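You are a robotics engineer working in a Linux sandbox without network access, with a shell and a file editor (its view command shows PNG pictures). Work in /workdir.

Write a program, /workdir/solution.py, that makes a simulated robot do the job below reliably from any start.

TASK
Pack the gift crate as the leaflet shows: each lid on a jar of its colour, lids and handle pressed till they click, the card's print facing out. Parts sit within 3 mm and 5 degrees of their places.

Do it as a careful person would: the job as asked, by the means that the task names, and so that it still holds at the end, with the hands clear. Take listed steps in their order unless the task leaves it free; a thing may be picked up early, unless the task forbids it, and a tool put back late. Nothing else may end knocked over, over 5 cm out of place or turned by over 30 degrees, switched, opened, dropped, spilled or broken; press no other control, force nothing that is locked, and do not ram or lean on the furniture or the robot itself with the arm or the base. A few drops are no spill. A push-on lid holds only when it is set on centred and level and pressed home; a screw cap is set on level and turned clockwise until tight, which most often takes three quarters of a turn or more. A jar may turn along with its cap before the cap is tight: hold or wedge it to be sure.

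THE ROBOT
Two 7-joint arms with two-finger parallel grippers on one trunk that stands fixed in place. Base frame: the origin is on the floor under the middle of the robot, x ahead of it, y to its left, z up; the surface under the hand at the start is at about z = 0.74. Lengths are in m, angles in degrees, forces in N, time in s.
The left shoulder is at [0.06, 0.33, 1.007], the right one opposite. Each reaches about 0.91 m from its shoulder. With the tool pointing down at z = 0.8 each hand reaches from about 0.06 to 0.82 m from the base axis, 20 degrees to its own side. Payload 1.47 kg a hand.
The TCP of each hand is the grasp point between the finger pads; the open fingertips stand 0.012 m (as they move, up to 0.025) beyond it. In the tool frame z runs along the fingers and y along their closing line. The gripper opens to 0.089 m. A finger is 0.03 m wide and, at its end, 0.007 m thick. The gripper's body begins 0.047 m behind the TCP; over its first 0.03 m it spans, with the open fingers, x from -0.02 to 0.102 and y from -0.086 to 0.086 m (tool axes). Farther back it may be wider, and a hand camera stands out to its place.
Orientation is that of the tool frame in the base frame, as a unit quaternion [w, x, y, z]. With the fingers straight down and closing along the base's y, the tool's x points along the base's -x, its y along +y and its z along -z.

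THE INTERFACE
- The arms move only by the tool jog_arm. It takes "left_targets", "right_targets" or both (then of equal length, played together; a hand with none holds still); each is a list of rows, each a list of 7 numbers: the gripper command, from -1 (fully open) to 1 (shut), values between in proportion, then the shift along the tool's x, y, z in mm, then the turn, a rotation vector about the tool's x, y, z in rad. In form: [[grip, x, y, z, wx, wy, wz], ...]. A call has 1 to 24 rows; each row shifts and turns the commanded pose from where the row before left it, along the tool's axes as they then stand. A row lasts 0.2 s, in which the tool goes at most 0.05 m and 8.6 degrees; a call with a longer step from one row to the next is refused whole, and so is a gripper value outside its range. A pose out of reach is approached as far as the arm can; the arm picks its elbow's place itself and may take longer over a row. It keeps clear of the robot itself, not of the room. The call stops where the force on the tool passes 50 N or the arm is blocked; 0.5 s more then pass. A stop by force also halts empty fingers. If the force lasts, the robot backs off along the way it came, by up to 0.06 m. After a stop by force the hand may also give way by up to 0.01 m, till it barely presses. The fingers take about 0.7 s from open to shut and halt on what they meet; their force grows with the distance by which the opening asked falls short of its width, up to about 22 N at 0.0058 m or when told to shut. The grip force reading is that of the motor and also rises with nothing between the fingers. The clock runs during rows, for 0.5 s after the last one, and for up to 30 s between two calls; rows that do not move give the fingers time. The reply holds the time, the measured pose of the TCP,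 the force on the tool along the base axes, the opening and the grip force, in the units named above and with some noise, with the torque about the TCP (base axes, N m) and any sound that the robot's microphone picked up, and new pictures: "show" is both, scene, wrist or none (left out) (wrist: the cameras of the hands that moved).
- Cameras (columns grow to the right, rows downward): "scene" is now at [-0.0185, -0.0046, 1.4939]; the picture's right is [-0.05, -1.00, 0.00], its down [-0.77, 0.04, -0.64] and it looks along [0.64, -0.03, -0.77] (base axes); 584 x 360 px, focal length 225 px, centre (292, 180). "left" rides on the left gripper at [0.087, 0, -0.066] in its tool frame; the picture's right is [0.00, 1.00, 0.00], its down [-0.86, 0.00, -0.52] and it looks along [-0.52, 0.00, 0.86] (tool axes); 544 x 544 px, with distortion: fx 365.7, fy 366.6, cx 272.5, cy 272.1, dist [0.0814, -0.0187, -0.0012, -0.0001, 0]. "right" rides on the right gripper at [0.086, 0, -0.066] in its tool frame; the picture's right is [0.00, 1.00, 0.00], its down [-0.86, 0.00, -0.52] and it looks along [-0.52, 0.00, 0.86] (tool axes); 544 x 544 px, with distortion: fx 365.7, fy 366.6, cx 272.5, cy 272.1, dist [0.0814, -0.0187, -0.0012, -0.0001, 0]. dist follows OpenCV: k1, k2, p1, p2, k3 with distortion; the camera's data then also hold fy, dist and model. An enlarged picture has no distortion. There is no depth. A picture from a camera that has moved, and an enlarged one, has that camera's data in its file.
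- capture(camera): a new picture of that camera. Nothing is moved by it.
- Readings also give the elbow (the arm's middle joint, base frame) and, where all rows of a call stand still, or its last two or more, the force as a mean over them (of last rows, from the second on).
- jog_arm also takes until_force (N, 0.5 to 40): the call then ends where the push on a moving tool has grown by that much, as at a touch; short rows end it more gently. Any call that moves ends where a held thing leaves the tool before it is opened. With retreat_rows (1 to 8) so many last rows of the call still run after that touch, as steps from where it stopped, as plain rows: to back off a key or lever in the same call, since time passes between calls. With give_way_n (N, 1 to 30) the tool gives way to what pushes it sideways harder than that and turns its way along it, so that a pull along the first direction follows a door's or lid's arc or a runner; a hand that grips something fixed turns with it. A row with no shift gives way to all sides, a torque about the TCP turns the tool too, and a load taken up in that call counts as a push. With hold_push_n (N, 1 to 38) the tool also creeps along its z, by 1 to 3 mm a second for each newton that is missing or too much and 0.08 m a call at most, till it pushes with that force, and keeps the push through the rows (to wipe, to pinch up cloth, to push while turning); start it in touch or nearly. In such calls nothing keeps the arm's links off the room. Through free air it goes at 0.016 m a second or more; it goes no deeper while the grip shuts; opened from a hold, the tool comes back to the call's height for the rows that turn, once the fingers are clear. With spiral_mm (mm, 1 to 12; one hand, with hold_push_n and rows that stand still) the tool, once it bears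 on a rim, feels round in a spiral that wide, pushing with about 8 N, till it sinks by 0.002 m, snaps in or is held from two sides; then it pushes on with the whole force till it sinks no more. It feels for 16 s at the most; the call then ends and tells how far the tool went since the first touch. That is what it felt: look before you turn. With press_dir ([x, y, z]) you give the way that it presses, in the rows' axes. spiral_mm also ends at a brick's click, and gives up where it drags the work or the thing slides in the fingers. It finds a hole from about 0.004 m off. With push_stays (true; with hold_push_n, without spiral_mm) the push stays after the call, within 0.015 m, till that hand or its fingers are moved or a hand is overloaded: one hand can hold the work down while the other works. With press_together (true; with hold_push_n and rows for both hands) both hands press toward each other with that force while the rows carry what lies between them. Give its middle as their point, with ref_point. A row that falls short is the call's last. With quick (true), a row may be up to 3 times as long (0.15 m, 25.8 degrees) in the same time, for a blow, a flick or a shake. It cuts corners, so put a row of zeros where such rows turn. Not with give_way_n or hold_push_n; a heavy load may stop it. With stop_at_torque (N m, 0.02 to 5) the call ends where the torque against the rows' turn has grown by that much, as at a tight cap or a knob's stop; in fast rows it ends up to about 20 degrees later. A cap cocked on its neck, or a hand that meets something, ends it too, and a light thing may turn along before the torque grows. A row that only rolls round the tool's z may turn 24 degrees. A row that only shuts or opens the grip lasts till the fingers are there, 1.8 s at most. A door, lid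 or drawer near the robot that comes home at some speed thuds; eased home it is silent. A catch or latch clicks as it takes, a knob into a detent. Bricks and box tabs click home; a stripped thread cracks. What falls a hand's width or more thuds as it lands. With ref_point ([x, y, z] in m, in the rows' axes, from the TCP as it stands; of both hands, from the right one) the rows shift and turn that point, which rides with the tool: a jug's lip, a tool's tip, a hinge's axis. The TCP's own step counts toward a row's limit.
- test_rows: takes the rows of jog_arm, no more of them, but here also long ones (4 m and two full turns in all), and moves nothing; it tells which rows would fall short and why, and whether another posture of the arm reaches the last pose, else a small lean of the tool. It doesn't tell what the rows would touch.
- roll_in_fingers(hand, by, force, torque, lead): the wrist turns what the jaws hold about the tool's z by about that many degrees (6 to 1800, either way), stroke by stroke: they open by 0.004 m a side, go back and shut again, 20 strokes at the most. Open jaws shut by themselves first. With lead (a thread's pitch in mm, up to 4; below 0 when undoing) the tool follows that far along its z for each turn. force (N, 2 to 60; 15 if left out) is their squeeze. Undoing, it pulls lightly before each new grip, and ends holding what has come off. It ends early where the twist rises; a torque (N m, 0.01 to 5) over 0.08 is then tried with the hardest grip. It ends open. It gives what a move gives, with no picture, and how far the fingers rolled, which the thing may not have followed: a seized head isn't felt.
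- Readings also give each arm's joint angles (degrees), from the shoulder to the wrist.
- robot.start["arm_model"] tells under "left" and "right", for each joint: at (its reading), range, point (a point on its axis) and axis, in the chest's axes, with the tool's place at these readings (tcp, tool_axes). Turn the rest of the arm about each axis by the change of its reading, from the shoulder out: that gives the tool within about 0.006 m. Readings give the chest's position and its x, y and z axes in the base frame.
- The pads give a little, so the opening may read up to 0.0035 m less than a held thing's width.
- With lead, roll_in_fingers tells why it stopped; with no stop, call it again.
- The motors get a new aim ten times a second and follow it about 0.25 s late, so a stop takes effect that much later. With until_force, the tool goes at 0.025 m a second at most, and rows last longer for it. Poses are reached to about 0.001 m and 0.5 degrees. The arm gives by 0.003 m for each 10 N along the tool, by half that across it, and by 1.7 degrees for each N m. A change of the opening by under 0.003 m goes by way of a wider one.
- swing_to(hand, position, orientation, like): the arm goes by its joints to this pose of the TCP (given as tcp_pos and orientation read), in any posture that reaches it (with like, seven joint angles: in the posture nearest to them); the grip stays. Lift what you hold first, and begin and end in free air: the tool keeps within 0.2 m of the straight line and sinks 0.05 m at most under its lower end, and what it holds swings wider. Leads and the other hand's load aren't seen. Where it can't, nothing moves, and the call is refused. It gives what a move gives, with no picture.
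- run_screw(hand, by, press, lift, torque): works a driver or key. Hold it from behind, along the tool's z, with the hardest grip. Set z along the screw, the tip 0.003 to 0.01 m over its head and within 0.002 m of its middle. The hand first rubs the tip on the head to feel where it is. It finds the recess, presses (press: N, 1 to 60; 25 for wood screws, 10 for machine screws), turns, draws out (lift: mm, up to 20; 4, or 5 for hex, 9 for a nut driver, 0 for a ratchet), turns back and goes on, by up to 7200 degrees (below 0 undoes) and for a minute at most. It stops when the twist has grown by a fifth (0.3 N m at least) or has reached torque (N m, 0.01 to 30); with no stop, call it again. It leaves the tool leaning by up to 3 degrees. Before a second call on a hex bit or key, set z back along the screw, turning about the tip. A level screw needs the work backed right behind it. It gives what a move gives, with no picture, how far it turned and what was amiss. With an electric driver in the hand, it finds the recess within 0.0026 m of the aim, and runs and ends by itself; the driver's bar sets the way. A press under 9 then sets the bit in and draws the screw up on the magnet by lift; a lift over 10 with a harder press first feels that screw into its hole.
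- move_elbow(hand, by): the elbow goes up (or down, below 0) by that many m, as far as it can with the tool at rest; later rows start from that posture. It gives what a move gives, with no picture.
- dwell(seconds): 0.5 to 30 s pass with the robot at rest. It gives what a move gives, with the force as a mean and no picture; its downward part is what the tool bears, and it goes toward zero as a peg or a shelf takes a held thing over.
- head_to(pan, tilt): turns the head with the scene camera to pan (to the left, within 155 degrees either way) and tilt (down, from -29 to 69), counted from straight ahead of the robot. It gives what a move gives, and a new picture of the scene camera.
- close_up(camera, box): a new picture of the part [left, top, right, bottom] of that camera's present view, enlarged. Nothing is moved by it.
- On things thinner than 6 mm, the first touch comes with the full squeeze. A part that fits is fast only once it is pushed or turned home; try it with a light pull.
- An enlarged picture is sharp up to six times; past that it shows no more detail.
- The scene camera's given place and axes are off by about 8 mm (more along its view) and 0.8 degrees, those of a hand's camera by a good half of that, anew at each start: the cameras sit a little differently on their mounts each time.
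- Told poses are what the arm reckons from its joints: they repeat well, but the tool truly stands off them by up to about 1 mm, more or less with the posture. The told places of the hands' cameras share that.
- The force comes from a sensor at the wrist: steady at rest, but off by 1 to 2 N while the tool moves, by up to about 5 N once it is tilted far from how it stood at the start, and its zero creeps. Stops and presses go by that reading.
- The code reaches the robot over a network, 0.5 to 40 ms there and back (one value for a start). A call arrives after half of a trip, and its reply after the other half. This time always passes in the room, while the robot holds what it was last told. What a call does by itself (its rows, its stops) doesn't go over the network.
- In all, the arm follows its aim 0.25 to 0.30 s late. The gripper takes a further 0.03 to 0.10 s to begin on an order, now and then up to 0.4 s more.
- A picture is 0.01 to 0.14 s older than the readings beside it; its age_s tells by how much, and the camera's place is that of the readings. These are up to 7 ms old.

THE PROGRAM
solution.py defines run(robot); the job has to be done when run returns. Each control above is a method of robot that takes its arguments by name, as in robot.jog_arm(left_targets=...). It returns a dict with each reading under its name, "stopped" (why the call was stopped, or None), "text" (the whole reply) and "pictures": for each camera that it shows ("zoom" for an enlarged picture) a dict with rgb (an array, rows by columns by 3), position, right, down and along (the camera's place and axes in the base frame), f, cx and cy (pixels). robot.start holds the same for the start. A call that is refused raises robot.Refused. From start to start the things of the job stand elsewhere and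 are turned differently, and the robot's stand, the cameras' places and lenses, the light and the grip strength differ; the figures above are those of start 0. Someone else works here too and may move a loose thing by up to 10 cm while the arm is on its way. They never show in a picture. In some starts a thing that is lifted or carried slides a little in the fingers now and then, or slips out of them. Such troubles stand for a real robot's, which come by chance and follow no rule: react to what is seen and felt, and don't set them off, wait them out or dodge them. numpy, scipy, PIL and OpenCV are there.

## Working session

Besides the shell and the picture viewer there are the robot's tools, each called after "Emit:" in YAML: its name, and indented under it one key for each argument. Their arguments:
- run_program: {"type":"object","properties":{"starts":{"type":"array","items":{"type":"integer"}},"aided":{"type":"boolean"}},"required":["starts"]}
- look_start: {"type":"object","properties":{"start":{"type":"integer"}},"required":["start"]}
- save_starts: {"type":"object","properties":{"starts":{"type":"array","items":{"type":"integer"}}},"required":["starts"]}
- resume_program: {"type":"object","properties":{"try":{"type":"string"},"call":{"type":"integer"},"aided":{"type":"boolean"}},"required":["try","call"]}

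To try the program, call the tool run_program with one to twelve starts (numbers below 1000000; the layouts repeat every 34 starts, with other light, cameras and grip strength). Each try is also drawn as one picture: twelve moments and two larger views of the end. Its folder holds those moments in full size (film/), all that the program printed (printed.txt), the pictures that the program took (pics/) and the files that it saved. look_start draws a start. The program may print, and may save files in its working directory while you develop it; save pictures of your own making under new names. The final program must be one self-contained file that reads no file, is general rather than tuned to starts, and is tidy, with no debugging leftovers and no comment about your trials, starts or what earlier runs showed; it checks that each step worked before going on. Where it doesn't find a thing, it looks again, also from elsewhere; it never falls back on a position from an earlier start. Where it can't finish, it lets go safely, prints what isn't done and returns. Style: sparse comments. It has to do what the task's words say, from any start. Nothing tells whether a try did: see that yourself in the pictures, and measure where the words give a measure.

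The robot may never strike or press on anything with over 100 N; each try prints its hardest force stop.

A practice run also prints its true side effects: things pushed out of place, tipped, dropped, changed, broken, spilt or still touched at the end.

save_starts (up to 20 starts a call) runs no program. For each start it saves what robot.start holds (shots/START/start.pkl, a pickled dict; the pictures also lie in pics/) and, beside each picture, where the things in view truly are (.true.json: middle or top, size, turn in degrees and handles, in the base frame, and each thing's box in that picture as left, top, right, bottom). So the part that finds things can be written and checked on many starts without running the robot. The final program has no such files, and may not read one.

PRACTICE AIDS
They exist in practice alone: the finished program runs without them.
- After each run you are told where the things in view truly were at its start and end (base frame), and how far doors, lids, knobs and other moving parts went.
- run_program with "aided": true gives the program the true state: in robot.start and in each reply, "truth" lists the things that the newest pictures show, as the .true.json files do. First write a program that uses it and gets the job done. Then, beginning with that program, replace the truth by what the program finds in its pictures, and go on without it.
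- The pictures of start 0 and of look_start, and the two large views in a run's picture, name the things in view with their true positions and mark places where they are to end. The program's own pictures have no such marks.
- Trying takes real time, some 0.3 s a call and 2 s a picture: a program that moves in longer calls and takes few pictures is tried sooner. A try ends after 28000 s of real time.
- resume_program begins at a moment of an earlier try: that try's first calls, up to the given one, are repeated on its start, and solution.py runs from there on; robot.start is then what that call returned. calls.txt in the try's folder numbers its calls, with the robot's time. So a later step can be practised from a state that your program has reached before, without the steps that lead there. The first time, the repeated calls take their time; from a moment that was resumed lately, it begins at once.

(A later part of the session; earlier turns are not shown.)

```bash
cd /workdir/dev; cat p0_head.py p1_model.py p2_arm.py
```

```text
"""Packs the gift crate in the leaflet's order: dividers, jars, lids, handle, card."""
import copy
import itertools
from dataclasses import dataclass, replace
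from functools import cache, cached_property

import cv2
import numpy as np
from scipy.spatial.transform import Rotation


# ---------------------------------------------------------------- rigid motions

def frame(position=(0, 0, 0), rotation=None):
    T = np.eye(4)
    T[:3, 3] = position
    if rotation is not None:
        T[:3, :3] = rotation
    return T


def shift(x=0.0, y=0.0, z=0.0):
    return frame((x, y, z))


def turn(axis, degrees):
    c, s = np.cos(np.radians(degrees)), np.sin(np.radians(degrees))
    i, j = {"x": (1, 2), "y": (2, 0), "z": (0, 1)}[axis]
    T = np.eye(4)
    T[i, i], T[i, j], T[j, i], T[j, j] = c, -s, s, c
    return T


def twist(six):
    return frame(six[:3], cv2.Rodrigues(np.array(six[3:6], float))[0])


def inverse(T):
    return frame(-T[:3, :3].T @ T[:3, 3], T[:3, :3].T)


def apply(T, points):
    return np.asarray(points, float) @ T[:3, :3].T + T[:3, 3]


def rotvec(R):
    return Rotation.from_matrix(R[:3, :3]).as_rotvec()


def heading(T):
    return np.degrees(np.arctan2(T[1, 0], T[0, 0]))


def wrap(degrees):
    return (degrees + 180) % 360 - 180


def unit(v):
    return v / np.maximum(np.linalg.norm(v, axis=-1, keepdims=True), 1e-12)


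def apart(A, B):
    """Distance (m) and angle (degrees) between two poses."""
    return np.linalg.norm(A[:3, 3] - B[:3, 3]), np.degrees(np.linalg.norm(rotvec(A[:3, :3].T @ B[:3, :3])))


def span(half, step):
    n = int(round(half / step))
    return np.arange(-n, n + 1) * step


def freedom(shifts, turns):
    """How far a pose may be off: along its axes in mm, about them in degrees."""
    return np.r_[np.broadcast_to(shifts, 3) / 1000, np.radians(np.broadcast_to(turns, 3))]


STANDING = freedom((10, 10, 0.1), (0.02, 0.02, 10))

# ---------------------------------------------------------------- solids

TABLE = 0.74
TRAY_FLOOR = 0.004
DOWN = turn("y", 180)


@dataclass
class Solid:
    """A box, or a cylinder about its own z."""
    pose: np.ndarray
    half: np.ndarray
    round: bool = False

    def at(self, T):
        return Solid(T @ self.pose, self.half, self.round)

    @cached_property
    def bounds(self):
        size = np.abs(self.pose[:3, :3]) @ self.half
        return self.pose[:3, 3] - size, self.pose[:3, 3] + size

    def distance(self, points):
        q = np.abs((points - self.pose[:3, 3]) @ self.pose[:3, :3])
        if self.round:
            q = np.stack([np.hypot(q[..., 0], q[..., 1]), q[..., 2]], -1) - self.half[1:]
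        else:
            q = q - self.half
        return np.linalg.norm(np.maximum(q, 0), axis=-1) + np.minimum(q.max(-1), 0)

    def may_hide(self, eye, points):
        to, rays = self.pose[:3, 3] - eye, unit(points - eye)
        return (to @ to - (rays @ to).max() ** 2) < (np.linalg.norm(self.half) + 0.005) ** 2

    def hides(self, eye, points, grow=0.0):
        back = inverse(self.pose)
        o = apply(back, eye)
        d = apply(back, points) - o
        d = np.where(np.abs(d) < 1e-9, 1e-9, d)
        half = self.half + grow
        a, b = (-half - o) / d, (half - o) / d
        enter, leave = np.minimum(a, b).max(-1), np.maximum(a, b).min(-1)
        if self.round:
            dd = (d[..., :2] ** 2).sum(-1)
            mid = -(d[..., :2] @ o[:2]) / dd
            chord = mid ** 2 - (o[:2] @ o[:2] - half[0] ** 2) / dd
            root = np.sqrt(np.maximum(chord, 0))
            enter, leave = np.maximum(enter, mid - root), np.minimum(leave, mid + root)
        return (enter < leave) & (enter < 1) & (leave > 0)

    def skin(self, spacing):
        axes = [np.linspace(-h, h, int(np.ceil(2 * h / spacing)) + 1) for h in self.half]
        p = np.stack(np.meshgrid(*axes), -1).reshape(-1, 3)
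        p = p[(np.abs(p) > self.half - 1e-9).any(1)]
        if self.round:
            p[:, :2] = unit(p[:, :2]) * np.abs(p[:, :2]).max(1, keepdims=True)
        return apply(self.pose, p)

    def facets(self, spacing):
        """Points spread over the surface, and for each its outward normal times its area."""
        points, areas = [], []
        for normal in np.vstack([np.eye(3), -np.eye(3)]):
            counts = np.where(normal, 1, np.ceil(2 * self.half / spacing))
            grid = np.stack(np.meshgrid(*[(2 * np.arange(n) + 1) / n - 1 for n in counts]), -1).reshape(-1, 3)
            points.append((grid + normal) * self.half)
            areas += [4 * self.half.prod() * normal / self.half / len(grid)] * len(grid)
        p, a = np.vstack(points), np.array(areas)
        if self.round:
            p[:, :2] = unit(p[:, :2]) * np.abs(p[:, :2]).max(1, keepdims=True)
            a[:, :2] = unit(p[:, :2]) * np.linalg.norm(a[:, :2], axis=1, keepdims=True)
        return apply(self.pose, p), a @ self.pose[:3, :3].T


def block(x, y, z):
    """A box given by its extents in mm; a single number stands for plus and minus that."""
    ends = np.array([(-e, e) if np.isscalar(e) else sorted(e) for e in (x, y, z)]) / 1000
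    return Solid(frame(ends.mean(1)), (ends[:, 1] - ends[:, 0]) / 2)


def drum(radius, z):
    return Solid(block(radius, radius, z).pose, block(radius, radius, z).half, True)


def link(a, b, width, thickness):
    """A bar between two points (mm) of the tool's y-z plane."""
    a, b = np.array([0, *a]) / 1000, np.array([0, *b]) / 1000
    pose = frame((a + b) / 2) @ turn("x", np.degrees(np.arctan2(b[2] - a[2], b[1] - a[1])))
    return Solid(pose, np.array([width / 2000, np.linalg.norm(b - a) / 2, thickness / 2000]))


def fingertip(opening):
    """How far the fingertips stand beyond the TCP."""
    return np.sqrt(0.052 ** 2 - (opening / 2 - 0.010) ** 2) - 0.0268


def finger_solids(opening):
    w, tip = opening * 500, fingertip(opening) * 1000
    pivot = (w + 12, tip - 47)
    knuckle = (np.interp(w, (0, 22, 44), (48, 66, 81)), np.interp(w, (0, 22, 44), (-41, -50, -67)))
    one = [block(15, (w, w + 7), (tip - 40, tip)), block(8, (w + 7, w + 14), (tip - 42, tip - 8)),
           block(14, (w + 2, w + 20), (tip - 54, tip - 40)), link(pivot, (22, -52), 28, 12),
           link(pivot, knuckle, 16, 13), link(knuckle, (45, -82), 16, 14)]
    return one + [s.at(turn("z", 180)) for s in one]


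PALM = [block((-24, 30), 54, (-90, -47)), block((-36, 38), 56, (-150, -90)), drum(50, (-200, -150)),
        drum(68, (-310, -190)), block((-56, -30), 16, (-126, -78))]
CAMERA_MOUNT = [block(14, 14, 14).at(shift(0.092, 0, -0.083) @ turn("y", -31)),
                block(30, 7, 7).at(shift(0.060, 0, -0.104) @ turn("y", -31))]


def hand_solids(T, opening):
    return [s.at(T) for s in finger_solids(opening) + PALM + CAMERA_MOUNT]


@cache
def hand_points(*openings):
    fingers = [s.skin(0.005) for opening in openings for s in finger_solids(opening)]
    return np.vstack(fingers + [s.skin(0.014) for s in PALM + CAMERA_MOUNT])


def clearance(points, solids, limit=0.03):
    """Smallest distance from the points to the solids, counted up to limit."""
    points = points[points[:, 2] < max((s.bounds[1][2] for s in solids), default=0) + limit]
    low, high = points.min(0, initial=9) - limit, points.max(0, initial=-9) + limit
    best = limit
    for s in solids:
        a, b = s.bounds
        if (a < high).all() and (b > low).all():
            near = points[points[:, 2] < b[2] + limit]
            best = min(best, s.distance(near).min(initial=limit))
    return best

# ---------------------------------------------------------------- arms

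MAX_OPENING = 0.0888
STRETCH = (0.19, 0.646)
ROLL_LIMIT = 158
TOUCH, LIGHT_TOUCH = 4, 2.5
FELL_SHORT = "fell short"


class Trouble(Exception):
    """A step did not work; it may be tried again."""


class Lost(Trouble):
    """A part has to be looked for."""

    def __init__(self, part, why):
        super().__init__(f"the {part} {why}")
        self.part = part


def tool_pose(position, yaw, tilt=0.0):
    """Fingers down, turned about the vertical, then tilted about their closing line."""
    return frame(position) @ turn("z", yaw) @ DOWN @ turn("y", tilt)


def yaw_and_swing(T):
    q = Rotation.from_matrix((T @ DOWN)[:3, :3]).as_quat()
    yaw = np.degrees(2 * np.arctan2(q[2], q[3]))
    return yaw, rotvec(turn("z", -yaw) @ T @ DOWN)


def between(A, B, extra_turn=0, step=0.045):
    """Poses from A (left out) to B; whatever is upright in the hand at both ends stays so."""
    (ya, sa), (yb, sb) = yaw_and_swing(A), yaw_and_swing(B)
    spin = wrap(yb - ya) + extra_turn
    angle = np.hypot(spin, np.degrees(np.linalg.norm(sb - sa)))
    n = int(max(1, np.ceil(apart(A, B)[0] / step - 1e-6), np.ceil(angle / 7.5)))
    return [frame(A[:3, 3] + f * (B[:3, 3] - A[:3, 3])) @ turn("z", ya + f * spin)
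            @ twist([0, 0, 0, *(sa + f * (sb - sa))]) @ DOWN for f in np.arange(1, n + 1) / n]


class Arm:
    def __init__(self, robot, side, readings):
        self.robot, self.side, self.readings = robot, side, readings
        self.sign = 1 if side == "left" else -1
        self.shoulder = np.array(readings["chest position"]) + robot.start["arm_model"][side]["point"][0]
        self.rest = tool_pose((0.34, 0.60 * self.sign, 1.03), 130 * self.sign)
        self.camera = None
        self.aim = self.pose
        self.command = -1.0
        self.heard = ""
        self.load = self.grip = None

    @property
    def pose(self):
        w, x, y, z = self.readings[self.side + "_orientation"]
        return frame(self.readings[self.side + "_tcp_pos"], Rotation.from_quat([x, y, z, w]).as_matrix())

    @property
    def opening(self):
        return self.readings[self.side + "_width"]

    @property
    def load_pose(self):
        return self.pose @ inverse(self.grip.pose)

    @property
    def points(self):
        """The skin of the hand and of its load, in the tool's axes."""
        points = hand_points(round(self.opening, 3))
        return np.vstack([points, apply(inverse(self.grip.pose), self.load.shape.skin)]) if self.load else points

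    def posture(self, T):
        """Distance from shoulder to wrist, and the last joint's angle, with the elbow up."""
        x, y, z = (T[:3, 3] - 0.247 * T[:3, 2] - self.shoulder) @ T[:3, :3]
        return np.hypot(z, np.hypot(x, y) - 0.0757), self.sign * np.degrees(np.arctan2(y, x))

    def drawn_in(self, T):
        """The nearest pose at the same height that the arm can stretch to."""
        inward = unit((self.shoulder - T[:3, 3]) * [1, 1, 0])
        for _ in range(6):
            T = frame(inward * max(0, self.posture(T)[0] - STRETCH[1] + 0.001)) @ T
        return T

    def note(self, reply):
        self.readings.update({k: v for k, v in reply.items() if k != "pictures"})
        self.heard += str(reply.get("heard", ""))
        if self.load and (self.opening < 0.5 * self.grip.width or "left the tool" in str(reply.get("stopped"))):
            self.load.pose, self.aim = self.load_pose, self.pose
            lost, self.load = self.load, None
            raise Lost(lost, "slipped out of the fingers")
        return reply

    def follow(self, poses, **options):
        """Runs through the poses; returns why the arm stopped, if it did."""
        poses = [T for A, B in zip([self.aim] + poses, poses) for T in between(A, B, step=0.049)]
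        for i in range(0, len(poses), 24):
            rows = []
            for T in poses[i:i + 24]:
                step = inverse(self.aim) @ T
                rows.append([self.command, *(step[:3, 3] * 1000).tolist(), *rotvec(step).tolist()])
                self.aim = T
            reply = self.note(self.robot.jog_arm(**{self.side + "_targets": rows}, **options))
            miss = inverse(self.aim) @ self.pose
            if reply["stopped"] or np.greater(apart(self.aim, self.pose), (0.012, 5)).any():
                self.aim = self.pose
                return reply["stopped"] or FELL_SHORT
            self.aim = self.aim @ twist(0.5 * np.r_[miss[:3, 3], rotvec(miss)])
        return None

    def move(self, T, step=0.045, **options):
        return self.follow(between(self.aim, T, step=step), **options)

    def column(self, T, step):
        """Poses straight up or down to T, bent inward only where the arm is too short."""
        heights = self.aim[2, 3] - T[2, 3]
        base = T if heights > 0 else shift(z=-heights) @ self.aim
        return [self.drawn_in(shift(z=h) @ base) for h in np.linspace(heights, 0, int(abs(heights) / step) + 2)[1:]]

    def lower(self, T, force=TOUCH, step=0.004):
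        return self.follow(self.column(T, step), until_force=force)

    def lift(self, height, step=0.01):
        return self.follow(self.column(shift(z=height) @ self.aim, step))

    def feel_along(self, poses):
        """Goes through the poses, yielding to what it meets at its side; returns whether it was held up from below."""
        short = np.zeros(3)
        for T in poses:
            if self.move(frame(short) @ T, step=0.002, until_force=TOUCH):
                short = (self.pose - T)[:3, 3]
                if short[2] > 0.002:
                    return True
        return False

    def rub(self, way):
        """Moves by a level vector while pressing lightly down."""
        self.move(frame(way) @ self.aim, step=0.003, hold_push_n=3, press_dir=(-self.aim[2, :3]).tolist())
        self.aim = self.pose

    def move_over(self, T):
        if self.move(self.drawn_in(shift(z=max(0, self.aim[2, 3] - T[2, 3])) @ T)):
            raise Trouble("the hand did not get to its pose")

    def settle(self, T, tolerance=0.0005):
        for _ in range(4):
            if np.less(apart(self.pose, T), (tolerance, 0.4)).all():
                return
            if self.move(T, step=0.02):
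                raise Trouble("the hand did not get to its pose")

    def swing(self, T):
        wrist = T[:3, 3] - 0.247 * T[:3, 2] - self.shoulder
        like = [-self.sign * np.degrees(np.arctan2(wrist[1], wrist[0])), 10, 0, 100, 0, 75, self.posture(T)[1]]
        x, y, z, w = Rotation.from_matrix(T[:3, :3]).as_quat().tolist()
        self.note(self.robot.swing_to(hand=self.side, position=T[:3, 3].tolist(), orientation=[w, x, y, z],
                                      like=[float(a) for a in like]))
        self.aim = self.pose

    def open_to(self, opening):
        before, self.command = self.command, float(np.clip(1 - 2 * opening / MAX_OPENING, -1, 1))
        if self.command != before:
            self.note(self.robot.jog_arm(**{self.side + "_targets": [[self.command, 0, 0, 0, 0, 0, 0]]}))
```

```bash
cd /workdir/dev; cat p9_task.py | head -330
```

```text
# ---------------------------------------------------------------- moving and looking

TABLE_AREA = (0.27, 0.97), (-0.66, 0.46)
TILES = list(itertools.product(((0.27, 0.64), (0.53, 0.97)), ((-0.70, -0.05), (-0.17, 0.50))))
NOOKS = [(0.62, -0.55), (0.80, -0.10), (0.84, -0.38), (0.84, 0.25), (0.62, 0.02), (0.42, -0.35), (0.42, 0.30), (0.42, -0.02)]


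class Scout:
    """Takes the hands about over the table and keeps track of what is on it."""

    def __init__(self, robot):
        readings = dict(robot.start)
        self.robot, self.arms = robot, [Arm(robot, side, readings) for side in ("left", "right")]
        for arm in self.arms:
            arm.camera = Camera(arm.side, inverse(arm.pose) @ told_pose(robot.start["pictures"][arm.side]))
        self.bench, self.head, self.overview = Bench(self.arms), Camera("scene"), None
        self.lost = []

    def other(self, arm):
        return self.arms[arm is self.arms[0]]

    def nearest_arm(self, point):
        return min(self.arms, key=lambda arm: np.linalg.norm(arm.shoulder[:2] - point[:2]) + bool(arm.load))

    def rise(self, arm):
        arm.follow(arm.column(hover(arm, arm.aim, self.bench.solids()), 0.02))

    def park(self, *arms):
        for arm in arms or self.arms:
            if apart(arm.pose, arm.rest)[0] > 0.02:
                if self.bench.crate:
                    self.rise(arm)
                    arm.follow(route(arm, arm.rest, self.bench.solids()))
                if not arm.load:
                    arm.swing(arm.rest)

    def travel(self, arm, T, alone=True):
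        """Takes the hand to a pose over T, or as near as it reaches."""
        if alone:
            self.park(self.other(arm))
        solids = self.bench.solids()
        stopped = arm.follow(route(arm, hover(arm, T, solids), solids))
        if stopped not in (None, FELL_SHORT):
            raise Trouble(f"the {arm.side} arm stopped on its way: {stopped}")

    def look(self, arm, wide=True):
        """A picture from the hand; it also tells how a jar or lid sits in the fingers."""
        if wide and not arm.load:
            arm.open_to(MAX_OPENING)
        arm.note(self.robot.dwell(seconds=0.5))
        picture = arm.note(self.robot.capture(camera=arm.side))["pictures"][arm.side]
        view = View(arm.camera, picture, [s.at(arm.pose) for s in finger_solids(arm.opening)], arm.pose)
        if arm.load:
            if arm.load.shape.side:
                self.measure_load(arm, arm.pose, view)
            view.body += arm.load.shape.at(arm.load_pose)
        return view

    def look_at(self, arm, target, roll=20, distance=0.40):
        self.travel(arm, viewpoint(arm, np.array(target), roll, distance, self.bench.solids()))
        return self.look(arm)

    def zoom(self, x, y):
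        """An enlarged picture of a stretch of the table."""
        uv = self.overview.project(np.array(list(itertools.product(x, y, (TABLE, TABLE + 0.09)))))
        box = np.clip([uv.min(0), uv.max(0)], 0, self.overview.size).astype(int).ravel().tolist()
        return View(self.head, self.robot.close_up(camera="scene", box=box)["pictures"]["zoom"])

    def get_bearings(self, pan):
        """Finds the crate and what stands round it, and calibrates the three cameras on it."""
        bench = self.bench
        self.park()
        self.overview = View(Camera("scene"), self.robot.head_to(pan=pan, tilt=52.0)["pictures"]["scene"])
        whole = self.zoom(*TABLE_AREA)
        bench.find_crate(whole)
        bench.find_furniture(whole)
        for tray, clips in zip(bench.trays, CLIPS):
            bench.find_clipped(tray, clips)
        seen = []
        for arm in self.arms[::-1]:
            views = [self.look_at(arm, bench.crate.pose[:3, 3] + [0, 0, 0.04], roll, distance)
                     for roll, distance in ((130, 0.30), (75, 0.22), (0, 0.26), (-85, 0.24))]
            bench.crate.pose = calibrate(arm.camera, views, bench.crate.pose)
            seen += views
        bench.crate.pose = max((bench.crate.pose @ turn("z", k) for k in (0, 180)), key=lambda T: holder_contrast(T, seen))
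        near = search(CRATE, bench.crate.pose, [whole], (), 0.03, 0.03, 0, span(3, 1))[0]
        adjust(self.head, [], [sighting(CRATE, near, whole)], bench.crate.pose, np.zeros(6))
        bench.find_furniture(whole)

    def look_at_clips(self, tray, clips):
        view = self.look_at(self.nearest_arm(tray.pose[:3, 3]), apply(tray.pose, (0.07, 0, 0)))
        self.bench.find_clipped(tray, clips, view)
        return view

    def survey(self, views=()):
        """Looks for all loose parts: from the head, then with the hands until none is missing or in doubt."""
        bench, sightings = self.bench, []

        def take_in(view):
            sightings.extend(spot(view, bench.screens(*bench.standing), bench.ground))
            bench.keep(sightings)

        self.park()
        views = [*(self.zoom(*tile) for tile in TILES), *views]
        for view in views:
            take_in(view)
        for part in [p for p in bench.standing if p.quality < 0.5]:
            view = self.look_at(self.nearest_arm(part.pose[:3, 3]), part.pose[:3, 3], 0, 0.30)
            sightings[:] = [p for p in sightings if gap(p, part) > 0.025 or not view.shows(p.pose[None, :3, 3]).all()]
            take_in(view)
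        for nook in NOOKS:
            if bench.missing():
                views.append(self.look_at(self.nearest_arm(nook), (*nook, TABLE), 0, 0.34))
                take_in(views[-1])
        for shape, colour in bench.missing():
            for T in bench.clues(shape, colour, views, self.lost):
                if bench.lacks(shape, colour):
                    self.hunt(Part(shape, T, colour))

    def hunt(self, part):
        """Looks from three sides for a part that may lie in any way round its last pose."""
        for _ in range(3):
            target = np.array([*part.middle[:2], TABLE + 0.03])
            views = [self.look_at(self.nearest_arm(target), target, roll, 0.42 if part.shape is HANDLE else 0.33)
                     for roll in (-110, 0, 110)]
            T, share = Hunt(part, views, self.bench.things).result()
            note("hunt", part, share, apply(T, part.shape.middle) * 1000, np.degrees(np.arccos(T[2, 2])))
            part = Part(part.shape, T, part.colour)
            if share < 0.3 or share > 0.68 and np.linalg.norm((part.middle - target)[:2]) < 0.1:
                break
        if share > 0.68:
            self.bench.add_found(part)

    def get_ready(self):
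        for pan in (-6.0, -20.0, 8.0):
            try:
                self.get_bearings(pan)
                self.survey([self.look_at_clips(tray, clips) for tray, clips in zip(self.bench.trays, CLIPS)])
                return
            except (Trouble, self.robot.Refused) as trouble:
                print(f"Looking again: {trouble}.")
        raise Trouble("the things of the job were not found")

    def look_again(self, lost):
        """After a trouble: anything may have been moved."""
        for arm in self.arms:
            if not arm.load and arm.command > 0.99:
                arm.open_to(arm.grip.release if arm.grip else 0.01)
        self.park()
        self.bench.follow_crate(self.zoom(*TABLE_AREA))
        if lost:
            self.hunt(lost)
        if not any(arm.load for arm in self.arms):
            self.survey()

    def confirm(self, part, view):
        """Measures a loose part from close by, if the view shows enough of it."""
        shape, others = part.shape, self.bench.screens(part)
        if len(shape.outline(part.pose, view, others)[0]) < 30:
            return
        if part.astray:
            T, share = part.pose, fit(shape, part.pose, [view], others, freedom(1, 1))[1]
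            found = share > 0.45
        elif shape.side:
            T, share = locate(shape, part.pose, [view], others, 0.008, free=freedom((10, 10, 1.5), 0.02))
            found = share > 0.65 or share > 0.5 and paint_score(shape, part.colour, T, view, others)[1] > 0.1
            found = found and right_way_round(shape, T @ UPSIDE_DOWN, [view], others) <= 0
            T = frame((*T[:2, 3], max(T[2, 3], self.bench.ground(T)[2, 3])), part.pose[:3, :3])
        else:
            T = search(shape, part.pose, [view], others, 0, 0.004, 0, span(1, 0.5))[0]
            T, share, _ = fit(shape, T, [view], others, freedom((0.5, 10, 0.1), (0.02, 0.02, 10)))
            found = share > 0.5 and brownness(shape, T, view) > 0.2
        note("confirm", part, share, (T - part.pose)[:2, 3] * 1000)
        if not found:
            raise Lost(part, "is not where it was")
        part.pose = T

    def measure_crate(self, views):
        bench = self.bench
        shape, others = bench.crate_shape(), bench.screens(bench.crate, *bench.packed)
        T, share = track(shape, bench.crate.pose, views, others)
        if share < 0.85:
            T, share = max((T, share), locate(shape, T, views, others, 0.016, 4), key=lambda f: f[1] + 0.08 * (f[0] is T))
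        note("crate", share, (T - bench.crate.pose)[:2, 3] * 1000)
        if share < 0.55:
            raise Trouble("the crate is not where it was")
        bench.move_crate(T)

    def measure_load(self, arm, tool, view, least=(0, 0)):
        pose = find_in_fingers(arm.load.shape, arm.grip.pose, tool, view)
        if pose is not None and np.greater(apart(pose, arm.grip.pose), least).any():
            arm.grip = replace(arm.grip, pose=pose)

    def show_load(self, arm):
        """Holds a part up to the other hand's camera, which sees it from the side."""
        other, spot = self.other(arm), shift(y=0.1 * arm.sign, z=-0.09) @ MEETING
        self.travel(arm, min((spot @ turn("z", k) @ arm.grip.pose for k in HALF_TURNS), key=lambda T: strain(arm, T)))
        self.travel(other, gaze(other, arm.load_pose[:3, 3] + [0, 0, 0.06], -90 * other.sign, -25, 0.32), alone=False)
        view = self.look(other)
        tool = find_fingers(arm.pose, arm.opening, view)
        view.body += hand_solids(tool, arm.opening)
        self.measure_load(arm, tool, view, least=(0.0035, 1.2))
        shape, T = arm.load.shape, tool @ inverse(arm.grip.pose)
        flip = shape.flips[3 if shape is CARD else 2]
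        if right_way_round(shape, T @ flip, [view], ()) > max(right_way_round(shape, T, [view], ()), 0) + 6:
            note("flipped", shape.name)
            arm.grip = arm.grip.at(flip)


# ---------------------------------------------------------------- the job

ON_JAR = shift(z=0.076)
CHECKS = {JAR: ([JAR], 0.002), LID: ([LID], 0.0016), CARD: ([LID, HANDLE, CARD], 0.0025)}
TRIES = 7


@dataclass(eq=False)
class Place:
    """Where the leaflet puts a part, in the crate's axes; the card holder is on the crate's -y side."""
    shape: Shape
    pose: np.ndarray
    colour: str = ""
    under: "Place" = None
    part: Part = None

    def __str__(self):
        return f"{self.colour} {self.shape.name}".strip()


def leaflet_steps():
    jars = [Place(JAR, shift(u, v, 0.007), colour) for colour, u in zip(COLOURS, (-0.064, 0, 0.064)) for v in (-0.032, 0.032)]
    return [[Place(LONG, shift(z=0.007))],
            [Place(SHORT, shift(0.032 * k, 0, 0.007) @ ACROSS) for k in BOTH],
            jars,
            [Place(LID, jar.pose @ ON_JAR, jar.colour, jar) for jar in jars],
            [Place(HANDLE, shift(z=0.0158))],
            [Place(CARD, shift(0, -0.0711, 0.012))]]


def vacant(places):
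    return [p for p in places if not p.part]


class Packer(Scout):
    def __init__(self, robot):
        super().__init__(robot)
        self.steps = leaflet_steps()
        self.places = sum(self.steps, [])

    def goal(self, place):
        return place.under.part.pose @ ON_JAR if place.under else self.bench.crate.pose @ place.pose

    def settle_in(self, place, pose):
        """Notes where a packed part is; a lid takes its jar along."""
        place.part.pose, place.part.place = pose, inverse(self.bench.crate.pose) @ pose
        if place.under:
            self.settle_in(place.under, pose @ inverse(ON_JAR))

    def measure_packed(self, place, views):
        """Returns whether the part is there."""
        T, share = track(place.shape, place.part.pose, views, self.bench.screens(place.part))
        if share > 0.5:
            self.settle_in(place, T)
        note("packed", place, share)
        return share > 0.3

    def fetch(self, part, goal, pick):
        """Picks a part up, after a look at it from above and another from close by."""
        self.travel(pick.arm, pick.pose)
        view = self.look(pick.arm)
        if not view.shows(part.middle[None]).all():
            view = self.look_at(pick.arm, part.middle, distance=0.25)
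        self.bench.update(view)
        self.confirm(part, view)
        pick = plan_pick(self.arms, part, goal, self.bench.solids(part))[1]
        if not pick:
            raise Trouble(f"the {part} cannot be reached")
        arm, hold = pick.arm, inverse(part.pose) @ pick.pose
        self.travel(arm, pick.pose)
        self.reach_down(part, pick, HANDLING[part.shape].rise_out + 0.005)
        if not part.clipped:
            self.confirm(part, self.look(arm, wide=False))
        pick.pose = part.pose @ hold
        self.reach_down(part, pick)
        if not self.take(part, pick):
            raise Lost(part, "was not between the fingers")
        self.bench.parts.remove(part)
        arm.lift(HANDLING[part.shape].rise_out, 0.008)
        self.rise(arm)
        return arm

    def reach_down(self, part, pick, height=0.0):
        """Brings the fingers to that height over their grip."""
        arm, T = pick.arm, shift(z=height) @ pick.pose
        arm.open_to(pick.grip.approach if part.place is None else pick.grip.release)
        arm.move_over(T)
        if arm.lower(T):
            raise Lost(part, "could not be reached with the fingers") if part.place is None else Trouble("the fingers met something")
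        arm.settle(T)

    def take(self, part, pick):
        """Shuts the fingers; returns whether the part is between them."""
        arm, grip = pick.arm, pick.grip
        off = inverse(pick.pose) @ arm.pose
        arm.open_to(grip.width - 0.002 if grip.gentle else 0)
        note("take", part, (arm.opening - grip.width) * 1000)
        if abs(arm.opening - grip.width) > (0.0014 if grip.gentle else 0.0022):
            arm.open_to(grip.approach)
            return False
        arm.load, part.clipped, part.astray = part, False, False
        arm.grip = replace(grip, pose=grip.pose @ twist(np.r_[off[:3, 3], rotvec(off)] * [1, 0, 1, 0, 1, 0]))
        return True

    def drag(self, part):
        """Draws a fallen part with the shut fingers toward a spot where it can be gripped."""
        plan = plan_drag(self.arms, part, self.bench.solids(part))
        if plan:
            arm, T, way = plan
            note("drag", part, T[:3, 3] * 1000, way * 1000, slant(T))
            arm.open_to(0)
            self.travel(arm, T)
            arm.move_over(T)
            if not arm.lower(shift(z=0.006) @ T):
                arm.lower(shift(z=-0.004) @ T, LIGHT_TOUCH, 0.001)
                arm.rub(way)
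            part.pose = frame(way) @ part.pose
            raise Lost(part, "had to be dragged")
```

```bash
cd /workdir/dev; cat p9_task.py | tail -n +331; cat dbg.py drop2.py
```

```text
    def let_go(self, arm, pose):
        part, arm.load = arm.load, None
        arm.open_to(arm.grip.release)
        arm.lift(0.045)
        part.pose = pose
        self.bench.parts.append(part)
        self.rise(arm)
        return part

    def line_up(self, arm, goal, measure):
        """Brings the load over its goal and looks; returns the tool's pose with the load at the goal."""
        T = None
        for _ in range(5):
            before, T = T, putting(arm, arm.load.shape, goal(), arm.grip, self.bench.solids(), 0.003 * (T is None))[1]
            if T is None:
                raise Trouble(f"the {arm.load} cannot be brought to its place")
            if before is not None and np.less(apart(before, T), (0.008, 10)).all():
                return T
            self.travel(arm, T)
            measure(self.look(arm))
        raise Trouble(f"the {arm.load} could not be lined up")

    def put_down(self, arm, pose):
        T = self.line_up(arm, lambda: pose, self.bench.update)
        arm.move_over(T)
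        if arm.lower(shift(z=0.008) @ T):
            raise Trouble("something is in the way on the table")
        arm.lower(shift(z=-0.006) @ T, LIGHT_TOUCH, 0.001)
        self.let_go(arm, self.bench.ground(arm.load_pose))

    def hand_over(self, giver, goal):
        taker, part = self.other(giver), giver.load
        plan = handover(giver, taker, part.shape, giver.grip, endings_of(taker, part.shape, goal, self.bench.solids()))[1]
        if not plan:
            raise Trouble(f"the {part} cannot be handed over")
        pose, grip = plan

        def aside(arm, T):
            return shift(y=0.13 * arm.sign, z=0.04) @ T

        self.park()
        giver.swing(aside(giver, pose @ giver.grip.pose))
        giver.settle(pose @ giver.grip.pose)
        self.look(giver)
        T = giver.load_pose @ grip.pose
        taker.open_to(grip.approach)
        taker.swing(aside(taker, T @ shift(z=-0.05)))
        try:
            taker.settle(T @ shift(z=-0.045))
            if taker.move(T, step=0.004, until_force=TOUCH):
                raise Trouble(f"the fingers met the {part}")
            taker.settle(T)
            if not self.take(part, Pick(taker, grip, T)):
                raise Trouble(f"the other hand did not get hold of the {part}")
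            giver.load = None
            giver.open_to(giver.grip.approach)
        finally:
            for arm in sorted(self.arms, key=lambda arm: bool(arm.load)):
                if not arm.load:
                    arm.move(arm.aim @ shift(z=-0.045), step=0.01)
                arm.move(aside(arm, arm.aim))
                arm.swing(arm.rest)

    def push_home(self, arm, way, T):
        """Lowers the load to the tool's pose T and presses; returns whether it went home."""
        mouth, *lead_in = threading(arm, T) if arm.load.shape is CARD else [shift(z=way.entry + 0.004) @ T]
        arm.heard = ""
        arm.move_over(mouth)
        if arm.lower(mouth):
            return False
        arm.settle(mouth, 0.0004)
        if arm.feel_along(lead_in):
            note("miss", arm.load, (arm.pose - T)[:3, 3] * 1000)
            return False
        stages = (way.entry - 0.003, 0.0005), (0.004, 0.002), (-0.0045, 0.0007)
        touched = any(arm.lower(shift(z=height) @ T, way.touch, step) for height, step in stages)
        high = arm.pose[2, 3] - T[2, 3]
        if "snap" not in arm.heard and not (high < way.caught and (touched or high > -0.0035)):
            note("miss", arm.load, high * 1000, touched)
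            return False
        for force in way.press:
            arm.lower(shift(z=-0.008) @ T, force, 0.001)
            note("press", arm.load, high * 1000, (arm.pose[2, 3] - T[2, 3]) * 1000, force, arm.heard)
            if "snap" in arm.heard:
                return True
        return not way.clicks and arm.pose[2, 3] - T[2, 3] < 0.012

    def seat(self, arm, place):
        """Sets the load on its place; after a miss it looks again and aims a little aside."""
        def measure(view):
            self.measure_crate([view])
            if place.under:
                self.measure_packed(place.under, [view])

        for misses, offset in enumerate(FEELERS):
            if misses % 4 == 1 or not (misses or place.shape.side):
                self.show_load(arm)
            T = self.line_up(arm, lambda: self.goal(place), measure)
            if self.push_home(arm, HANDLING[place.shape], frame(self.goal(place)[:3, :3] @ [*offset, 0] / 1000) @ T):
                place.part = self.let_go(arm, self.goal(place))
                self.settle_in(place, place.part.pose)
                return
            self.rise(arm)
        if can_stop_over(place.shape, arm.grip):
            self.put_down(arm, plan_stopover(self.arms, arm, self.goal(place), self.bench.solids()))
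        raise Trouble(f"the {place} would not go home")

    def press_down(self, arm, place):
        """Presses on a divider's top edge with the shut fingers, and so feels whether it is all the way in."""
        part = place.part
        arm.open_to(0)
        tips = apply(frame(rotation=arm.aim[:3, :3]), hand_points(0))
        tip = tips[tips[:, 2] < tips[:, 2].min() + 0.001].mean(0)
        T = frame(apply(part.pose, (0, 0.003, 0.040)) - tip, arm.aim[:3, :3])
        arm.move_over(T)
        arm.lower(shift(z=0.008) @ T, 8)
        for force in (8, 18):
            arm.lower(shift(z=-0.004) @ T, force, 0.001)
            high = arm.pose[2, 3] - T[2, 3]
            if high < 0.0018:
                break
        note("pressed", part, high * 1000)
        self.rise(arm)
        if high > 0.0025:
            part.pose, part.place, place.part = shift(z=high) @ part.pose, None, None
            raise Trouble(f"the {part} stands too high")

    def straighten(self, place):
        """Shifts a jar, by its lid if it has one, to the middle of its cell."""
        bench, part = self.bench, place.part
        pick = plan_pick(self.arms, part, part.pose, bench.solids(part))[1]
        if not pick:
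            return
        arm, hold, offset = pick.arm, frame(-part.pose[:3, 3]) @ pick.pose, self.offset(place)
        self.travel(arm, pick.pose)
        self.reach_down(part, pick, HANDLING[part.shape].rise_out + 0.005)
        self.measure_packed(place, [self.look(arm, wide=False)])
        self.reach_down(part, replace(pick, pose=frame(part.pose[:3, 3]) @ hold))
        T = frame(-offset) @ arm.pose
        arm.open_to(0)
        arm.lift(0.003)
        arm.settle(shift(z=0.003) @ T, 0.0004)
        arm.lower(shift(z=-0.003) @ T, LIGHT_TOUCH, 0.0007)
        arm.open_to(pick.grip.release)
        arm.lift(0.045)
        self.settle_in(place, bench.crate.pose @ place.pose)

    def offset(self, place):
        return (place.part.pose - self.bench.crate.pose @ place.pose)[:3, 3] * [1, 1, 0]

    def inspect(self, places):
        """Looks at the crate from three sides and measures the parts in these places."""
        middle = apply(self.bench.crate.pose, (0, 0, 0.06))
        views = [self.look_at(self.nearest_arm(middle), middle, roll, 0.27) for roll in (-110, 0, 110)]
        self.measure_crate(views)
        for place in places:
            if not self.measure_packed(place, views):
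                raise Lost(place.part, "is not in its place")
        note("inspect", *[(p.part.place - p.pose)[:2, 3] * 1000 for p in places])

    def set_right(self, shapes, limit):
        """Checks the packed parts of these shapes, and centres jars that are off by more than the limit."""
        places = [p for p in self.places if p.part and p.shape in shapes]
        for _ in range(3):
            self.inspect(places)
            crooked = [p for p in places if p.shape.side and np.linalg.norm(self.offset(p)) > limit]
            for place in crooked:
                self.straighten(place)
            if not crooked:
                return

    def choose(self, places):
        """The part to take next, with its goal and the way to take it: a fallen one first, then one for a far place."""
        bench = self.bench
        pairs = [(self.goal(place), [p for p in bench.loose(place.shape) if p.colour == place.colour])
                 for place in self.far_first(places)]
        for goal, parts in [(goal, [p for p in parts if p.astray]) for goal, parts in pairs] + pairs:
            plans = [(*plan_pick(self.arms, part, goal, bench.solids(part)), part) for part in parts]
            _, pick, part = min(plans, key=lambda plan: plan[0], default=(0, None, None))
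            if pick:
                return part, goal, pick
        for goal, part in ((goal, part) for goal, parts in pairs for part in parts):
            for other in sorted(bench.loose(JAR, LID, HANDLE), key=lambda p: gap(p, part))[1:5]:
                if plan_pick(self.arms, part, goal, bench.solids(part, other))[1]:
                    aim = self.goal_of(other)
                    if pick := plan_pick(self.arms, other, aim, bench.solids(other))[1]:
                        return other, aim, pick
        for part in (part for _, parts in pairs for part in parts if part.astray):
            self.drag(part)
        raise Trouble(f"no {places[0].shape.name} is in sight and in reach")

    def far_first(self, places):
        return sorted(places, key=lambda p: -np.linalg.norm(self.bench.crate.pose[:2] @ p.pose[:, 3] - self.arms[0].shoulder[:2]))

    def places_for(self, part):
        return self.far_first([p for p in vacant(self.places) if str(p) == str(part)])

    def goal_of(self, part):
        return self.bench.crate.pose @ self.places_for(part)[0].pose

    def advance(self, step):
        """Moves one part: to its place, to the other hand, to a handier spot, or out of another's way."""
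        arm = next((arm for arm in self.arms if arm.load), None) or self.fetch(*self.choose(vacant(step)))
        part, solids = arm.load, self.bench.solids()
        for place in self.places_for(part):
            if place in step and putting(arm, part.shape, self.goal(place), arm.grip, solids, 0.003)[1] is not None:
                self.seat(arm, place)
                if part.shape in (LONG, SHORT):
                    self.press_down(arm, place)
                return
        if can_stop_over(part.shape, arm.grip) or part.shape is not step[0].shape and slant(arm.grip.pose) < 70:
            self.put_down(arm, plan_stopover(self.arms, arm, self.goal_of(part), solids))
        else:
            self.hand_over(arm, self.goal_of(part))

    def forget(self, part):
        self.lost.append(part)
        self.bench.parts = [p for p in self.bench.parts if p is not part]
        for place in self.places:
            if place.part is part:
                place.part = None

    def keep_trying(self, action, done=lambda: True):
        """Repeats an action, with a fresh look after each trouble, until it has done its work."""
        troubled, lost = False, None
        for _ in range(TRIES):
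            try:
                if troubled:
                    self.look_again(lost)
                troubled = False
                action()
                if done():
                    return
            except (Trouble, self.robot.Refused) as trouble:
                print(f"Trying again: {trouble}.")
                troubled, lost = True, getattr(trouble, "part", None)
                if lost:
                    self.forget(lost)
        raise Trouble("too many tries")

    def work(self):
        self.get_ready()
        for _ in range(2 * len(self.places)):
            step = next((step for step in self.steps if vacant(step)), None)
            if not step:
                return
            left = len(vacant(step))
            self.keep_trying(lambda: self.advance(step), lambda: len(vacant(step)) < left)
            if not vacant(step) and step[0].shape in CHECKS:
                self.keep_trying(lambda: self.set_right(*CHECKS[step[0].shape]))

    def clear_hands(self):
        """Puts down what a hand still holds and parks both arms."""
        for arm in self.arms:
            if arm.load:
                self.lay_down(arm)
        self.park()

    def lay_down(self, arm):
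        _, spot = min(itertools.islice(free_spots(arm, self.bench.crate.pose, self.bench.solids()), 3), key=lambda s: s[0])
        self.put_down(arm, spot)


def run(robot):
    packer = Packer(robot)
    for action in (packer.work, packer.clear_hands):
        try:
            action()
        except (Trouble, robot.Refused) as trouble:
            print(f"Stopped: {trouble}.")
    left = vacant(packer.places)
    print("Not packed: " + ", ".join(map(str, left)) + "." if left else "The crate is packed.")


# ---- dev only
import pickle, time, traceback
_LOG=[];_calls=[0]
class _Spy:
    def __init__(s,r): s._r=r;s.start=r.start;s.Refused=r.Refused;s.last=None
    def __getattr__(s,n):
        f=getattr(s._r,n)
        def g(**k):
            r=f(**k);_calls[0]+=1;s.last=r;_TRACE.append((_calls[0],n,k,{a:b for a,b in r.items() if a not in('pictures','truth')}))
            if 'left the tool' in str(r.get('stopped')):
                h='left' if 'left hand' in r['stopped'] else 'right';print('  SLIP',r['t'],'taken at',_taken[0],'now',r[h+'_tcp_pos'],'in',[f.name for f in traceback.extract_stack()[-6:-2]])
            elif (r.get('stopped') and 'changed by as much' not in r['stopped']) or r.get('heard','snap')!='snap': print(f'    {n} t={r["t"]}',str(r.get('stopped'))[:110],r.get('heard',''))
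            return r
        return g
_print=print
_NOTES=[];_TRACE=[]
def note(tag,*a):
    t=f'[{_calls[0]}|{len(_LOG)}] {tag} '+' '.join(str(np.round(x,2 if isinstance(x,float) and abs(x)<=1 else 1)) if isinstance(x,(float,np.ndarray)) else str(x) for x in a);_NOTES.append(t)
    if {'TRUE':lambda:np.abs(a[1]).max()>6,'confirm':lambda:a[1]<.62 or np.abs(a[2]).max()>6,'take':lambda:abs(a[1])>1,'crate':lambda:a[0]<.65,'packed':lambda:a[1]<.55,'pressed':lambda:a[1]>1,'press':lambda:a[3]>12 or a[1]>3,'inspect':lambda:np.abs(a).max()>1.6,
        'load':lambda:a[1]<.65 or np.abs(a[2]).max()>3 or a[3]>2}.get(tag,lambda:True)(): _print(t)
_taken=[0];_take=Packer.take
def _take2(self,part,pick):
    r=_take(self,part,pick);_taken[0]=(pick.arm.readings['t'],pick.arm.readings[pick.arm.side+'_tcp_pos']);return r
Packer.take=_take2
_again=Scout.look_again
def _again2(self,lost):
    try: _again(self,lost)
    finally:
        tr=self.robot.last.get('truth') or []
        m=[(s.name,c) for s,c in self.bench.missing()];o=[(t["name"],t["centre"],t["tilt"]) for t in tr if t["tilt"]>5]
        if m or o: print("  missing",m,o)
Scout.look_again=_again2
for _n in ('hand_over','put_down','straighten'):
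    def _w(self,*a,_f=getattr(Packer,_n),_n=_n): print(_n,a[0].load if _n!='straighten' else a[0]);return _f(self,*a)
    setattr(Packer,_n,_w)
def print(*a): _print(f'[{_calls[0]}|{len(_LOG)}]',*a)
_look=Scout.look
def _look2(self,arm,wide=True):
    v=_look(self,arm,wide);r=self.robot.last
    _LOG.append(dict(call=_calls[0],tag=traceback.extract_stack()[-2].name+('' if wide else '_close'),side=arm.side,pic=r['pictures'][arm.side],tool=arm.pose,opening=arm.opening,mount=arm.camera.mount,error=arm.camera.error.copy(),white=arm.camera.white,
        load=arm.load and (arm.load.shape.name,arm.load.colour),grasp=arm.grip and inverse(arm.grip.pose),other=(lambda o:o.load and (o.load.shape.name,o.pose,o.grip.pose,o.opening))(self.other(arm)),truth=r.get('truth'),joints=arm.readings[arm.side+'_joint angles'],crate=self.bench.crate.pose,parts=[(p.shape.name,p.colour,p.pose,p.place) for p in self.bench.parts+self.bench.trays+self.bench.furniture]))
    if arm.load and r.get('truth'):
        T=arm.load_pose;sh=arm.load.shape;c=apply(T,[0,0,{JAR:.0425,LID:.006,CARD:.028}.get(sh,.02)])
        for t in r['truth']:
            d=(np.array(t['centre'])-c)@arm.pose[:3,:3]*1000
            if sh.name.split()[-1] in t['name'].split() and 3.5<np.linalg.norm(d)<40: note('TRUE',arm.load,d,t['tilt'])
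    return v
Scout.look=_look2
def _final(spy):
    r=spy.capture(camera='scene');tr=r.get('truth')
    if not tr: return
    c=[t for t in tr if 'crate' in t['name']][0];C=frame((*c['centre'][:2],TABLE))@turn('z',c['yaw'])@shift(0,.0036,0);out=[];worst=0
    goals={'long':[(0,0,27)],'short':[(32,0,27),(-32,0,27)],'chilli':[(-64,32,49.5),(-64,-32,49.5)],'celery':[(0,32,49.5),(0,-32,49.5)],'cheese':[(64,32,49.5),(64,-32,49.5)],
      'red':[(-64,32,89),(-64,-32,89)],'green':[(0,32,89),(0,-32,89)],'yellow':[(64,32,89),(64,-32,89)],'card':[(0,-71.1,40)]}
    for t in tr:
        g=[goals[w] for w in t['name'].split() if w in goals]
        if g:
            d=min((apply(inverse(C),t['centre'])*1000-x for x in g[0]),key=np.linalg.norm);worst=max(worst,np.linalg.norm(d))
            if np.linalg.norm(d)>2.4 or t['tilt']>2: out.append(f"{t['name']} {d.round(0)} tilt {t['tilt']}")
    print('FINAL',len(tr),f'worst {worst:.1f}',out if len(out)<5 else f'{len(out)} out')
_run=run
def run(robot):
    t=time.process_time()
    spy=_Spy(robot)
    try: _run(spy)
    except Exception: print(traceback.format_exc()[-500:])
    try: _final(spy)
    except Exception: print(traceback.format_exc()[-300:])
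    print(f'calls {_calls[0]} cpu {time.process_time()-t:.0f}')
    pickle.dump(_LOG,open('log.pkl','wb'));pickle.dump(_TRACE,open('trace.pkl','wb'));open('notes.txt','w').write('\n'.join(_NOTES))


# ---- dev only: forced drops during the whole job
DROPS={'long divider':1,'short divider':1,'jar':2,'lid':2,'handle':1,'card':1}
_fetch=Packer.fetch;_seen=[];_rng=[]
def _fetch2(self,part,goal,pick):
    if not _rng: _rng.append(np.random.default_rng(int(abs(self.robot.start['left_tcp_pos'][0])*1e5)+SEED))
    rng=_rng[0];fresh=not part.astray and not (_seen and _seen[-1]==str(part))
    arm=_fetch(self,part,goal,pick);shape=part.shape
    if fresh and DROPS[shape.name] and rng.random()<(.45 if shape.side else .7):
        DROPS[shape.name]-=1;_seen.append(str(part))
        T=shift(*rng.uniform(-.02,.02,2))@arm.aim
        if shape.side: T=shift(z=.01)@T@turn('y',rng.choice([-1,1])*rng.uniform(20,50))
        else: T=T@turn('x',rng.uniform(-8,8))
        arm.move(arm.drawn_in(T));at=arm.load_pose;arm.load=None;arm.open_to(arm.grip.approach);self.robot.dwell(seconds=2);arm.open_to(0);part.pose=at
        print('DROP',part,at[:3,3].round(3));raise Lost(part,'was dropped')
    _seen.append('');return arm
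Packer.fetch=_fetch2
_kt=Packer.keep_trying
SEED=0
```

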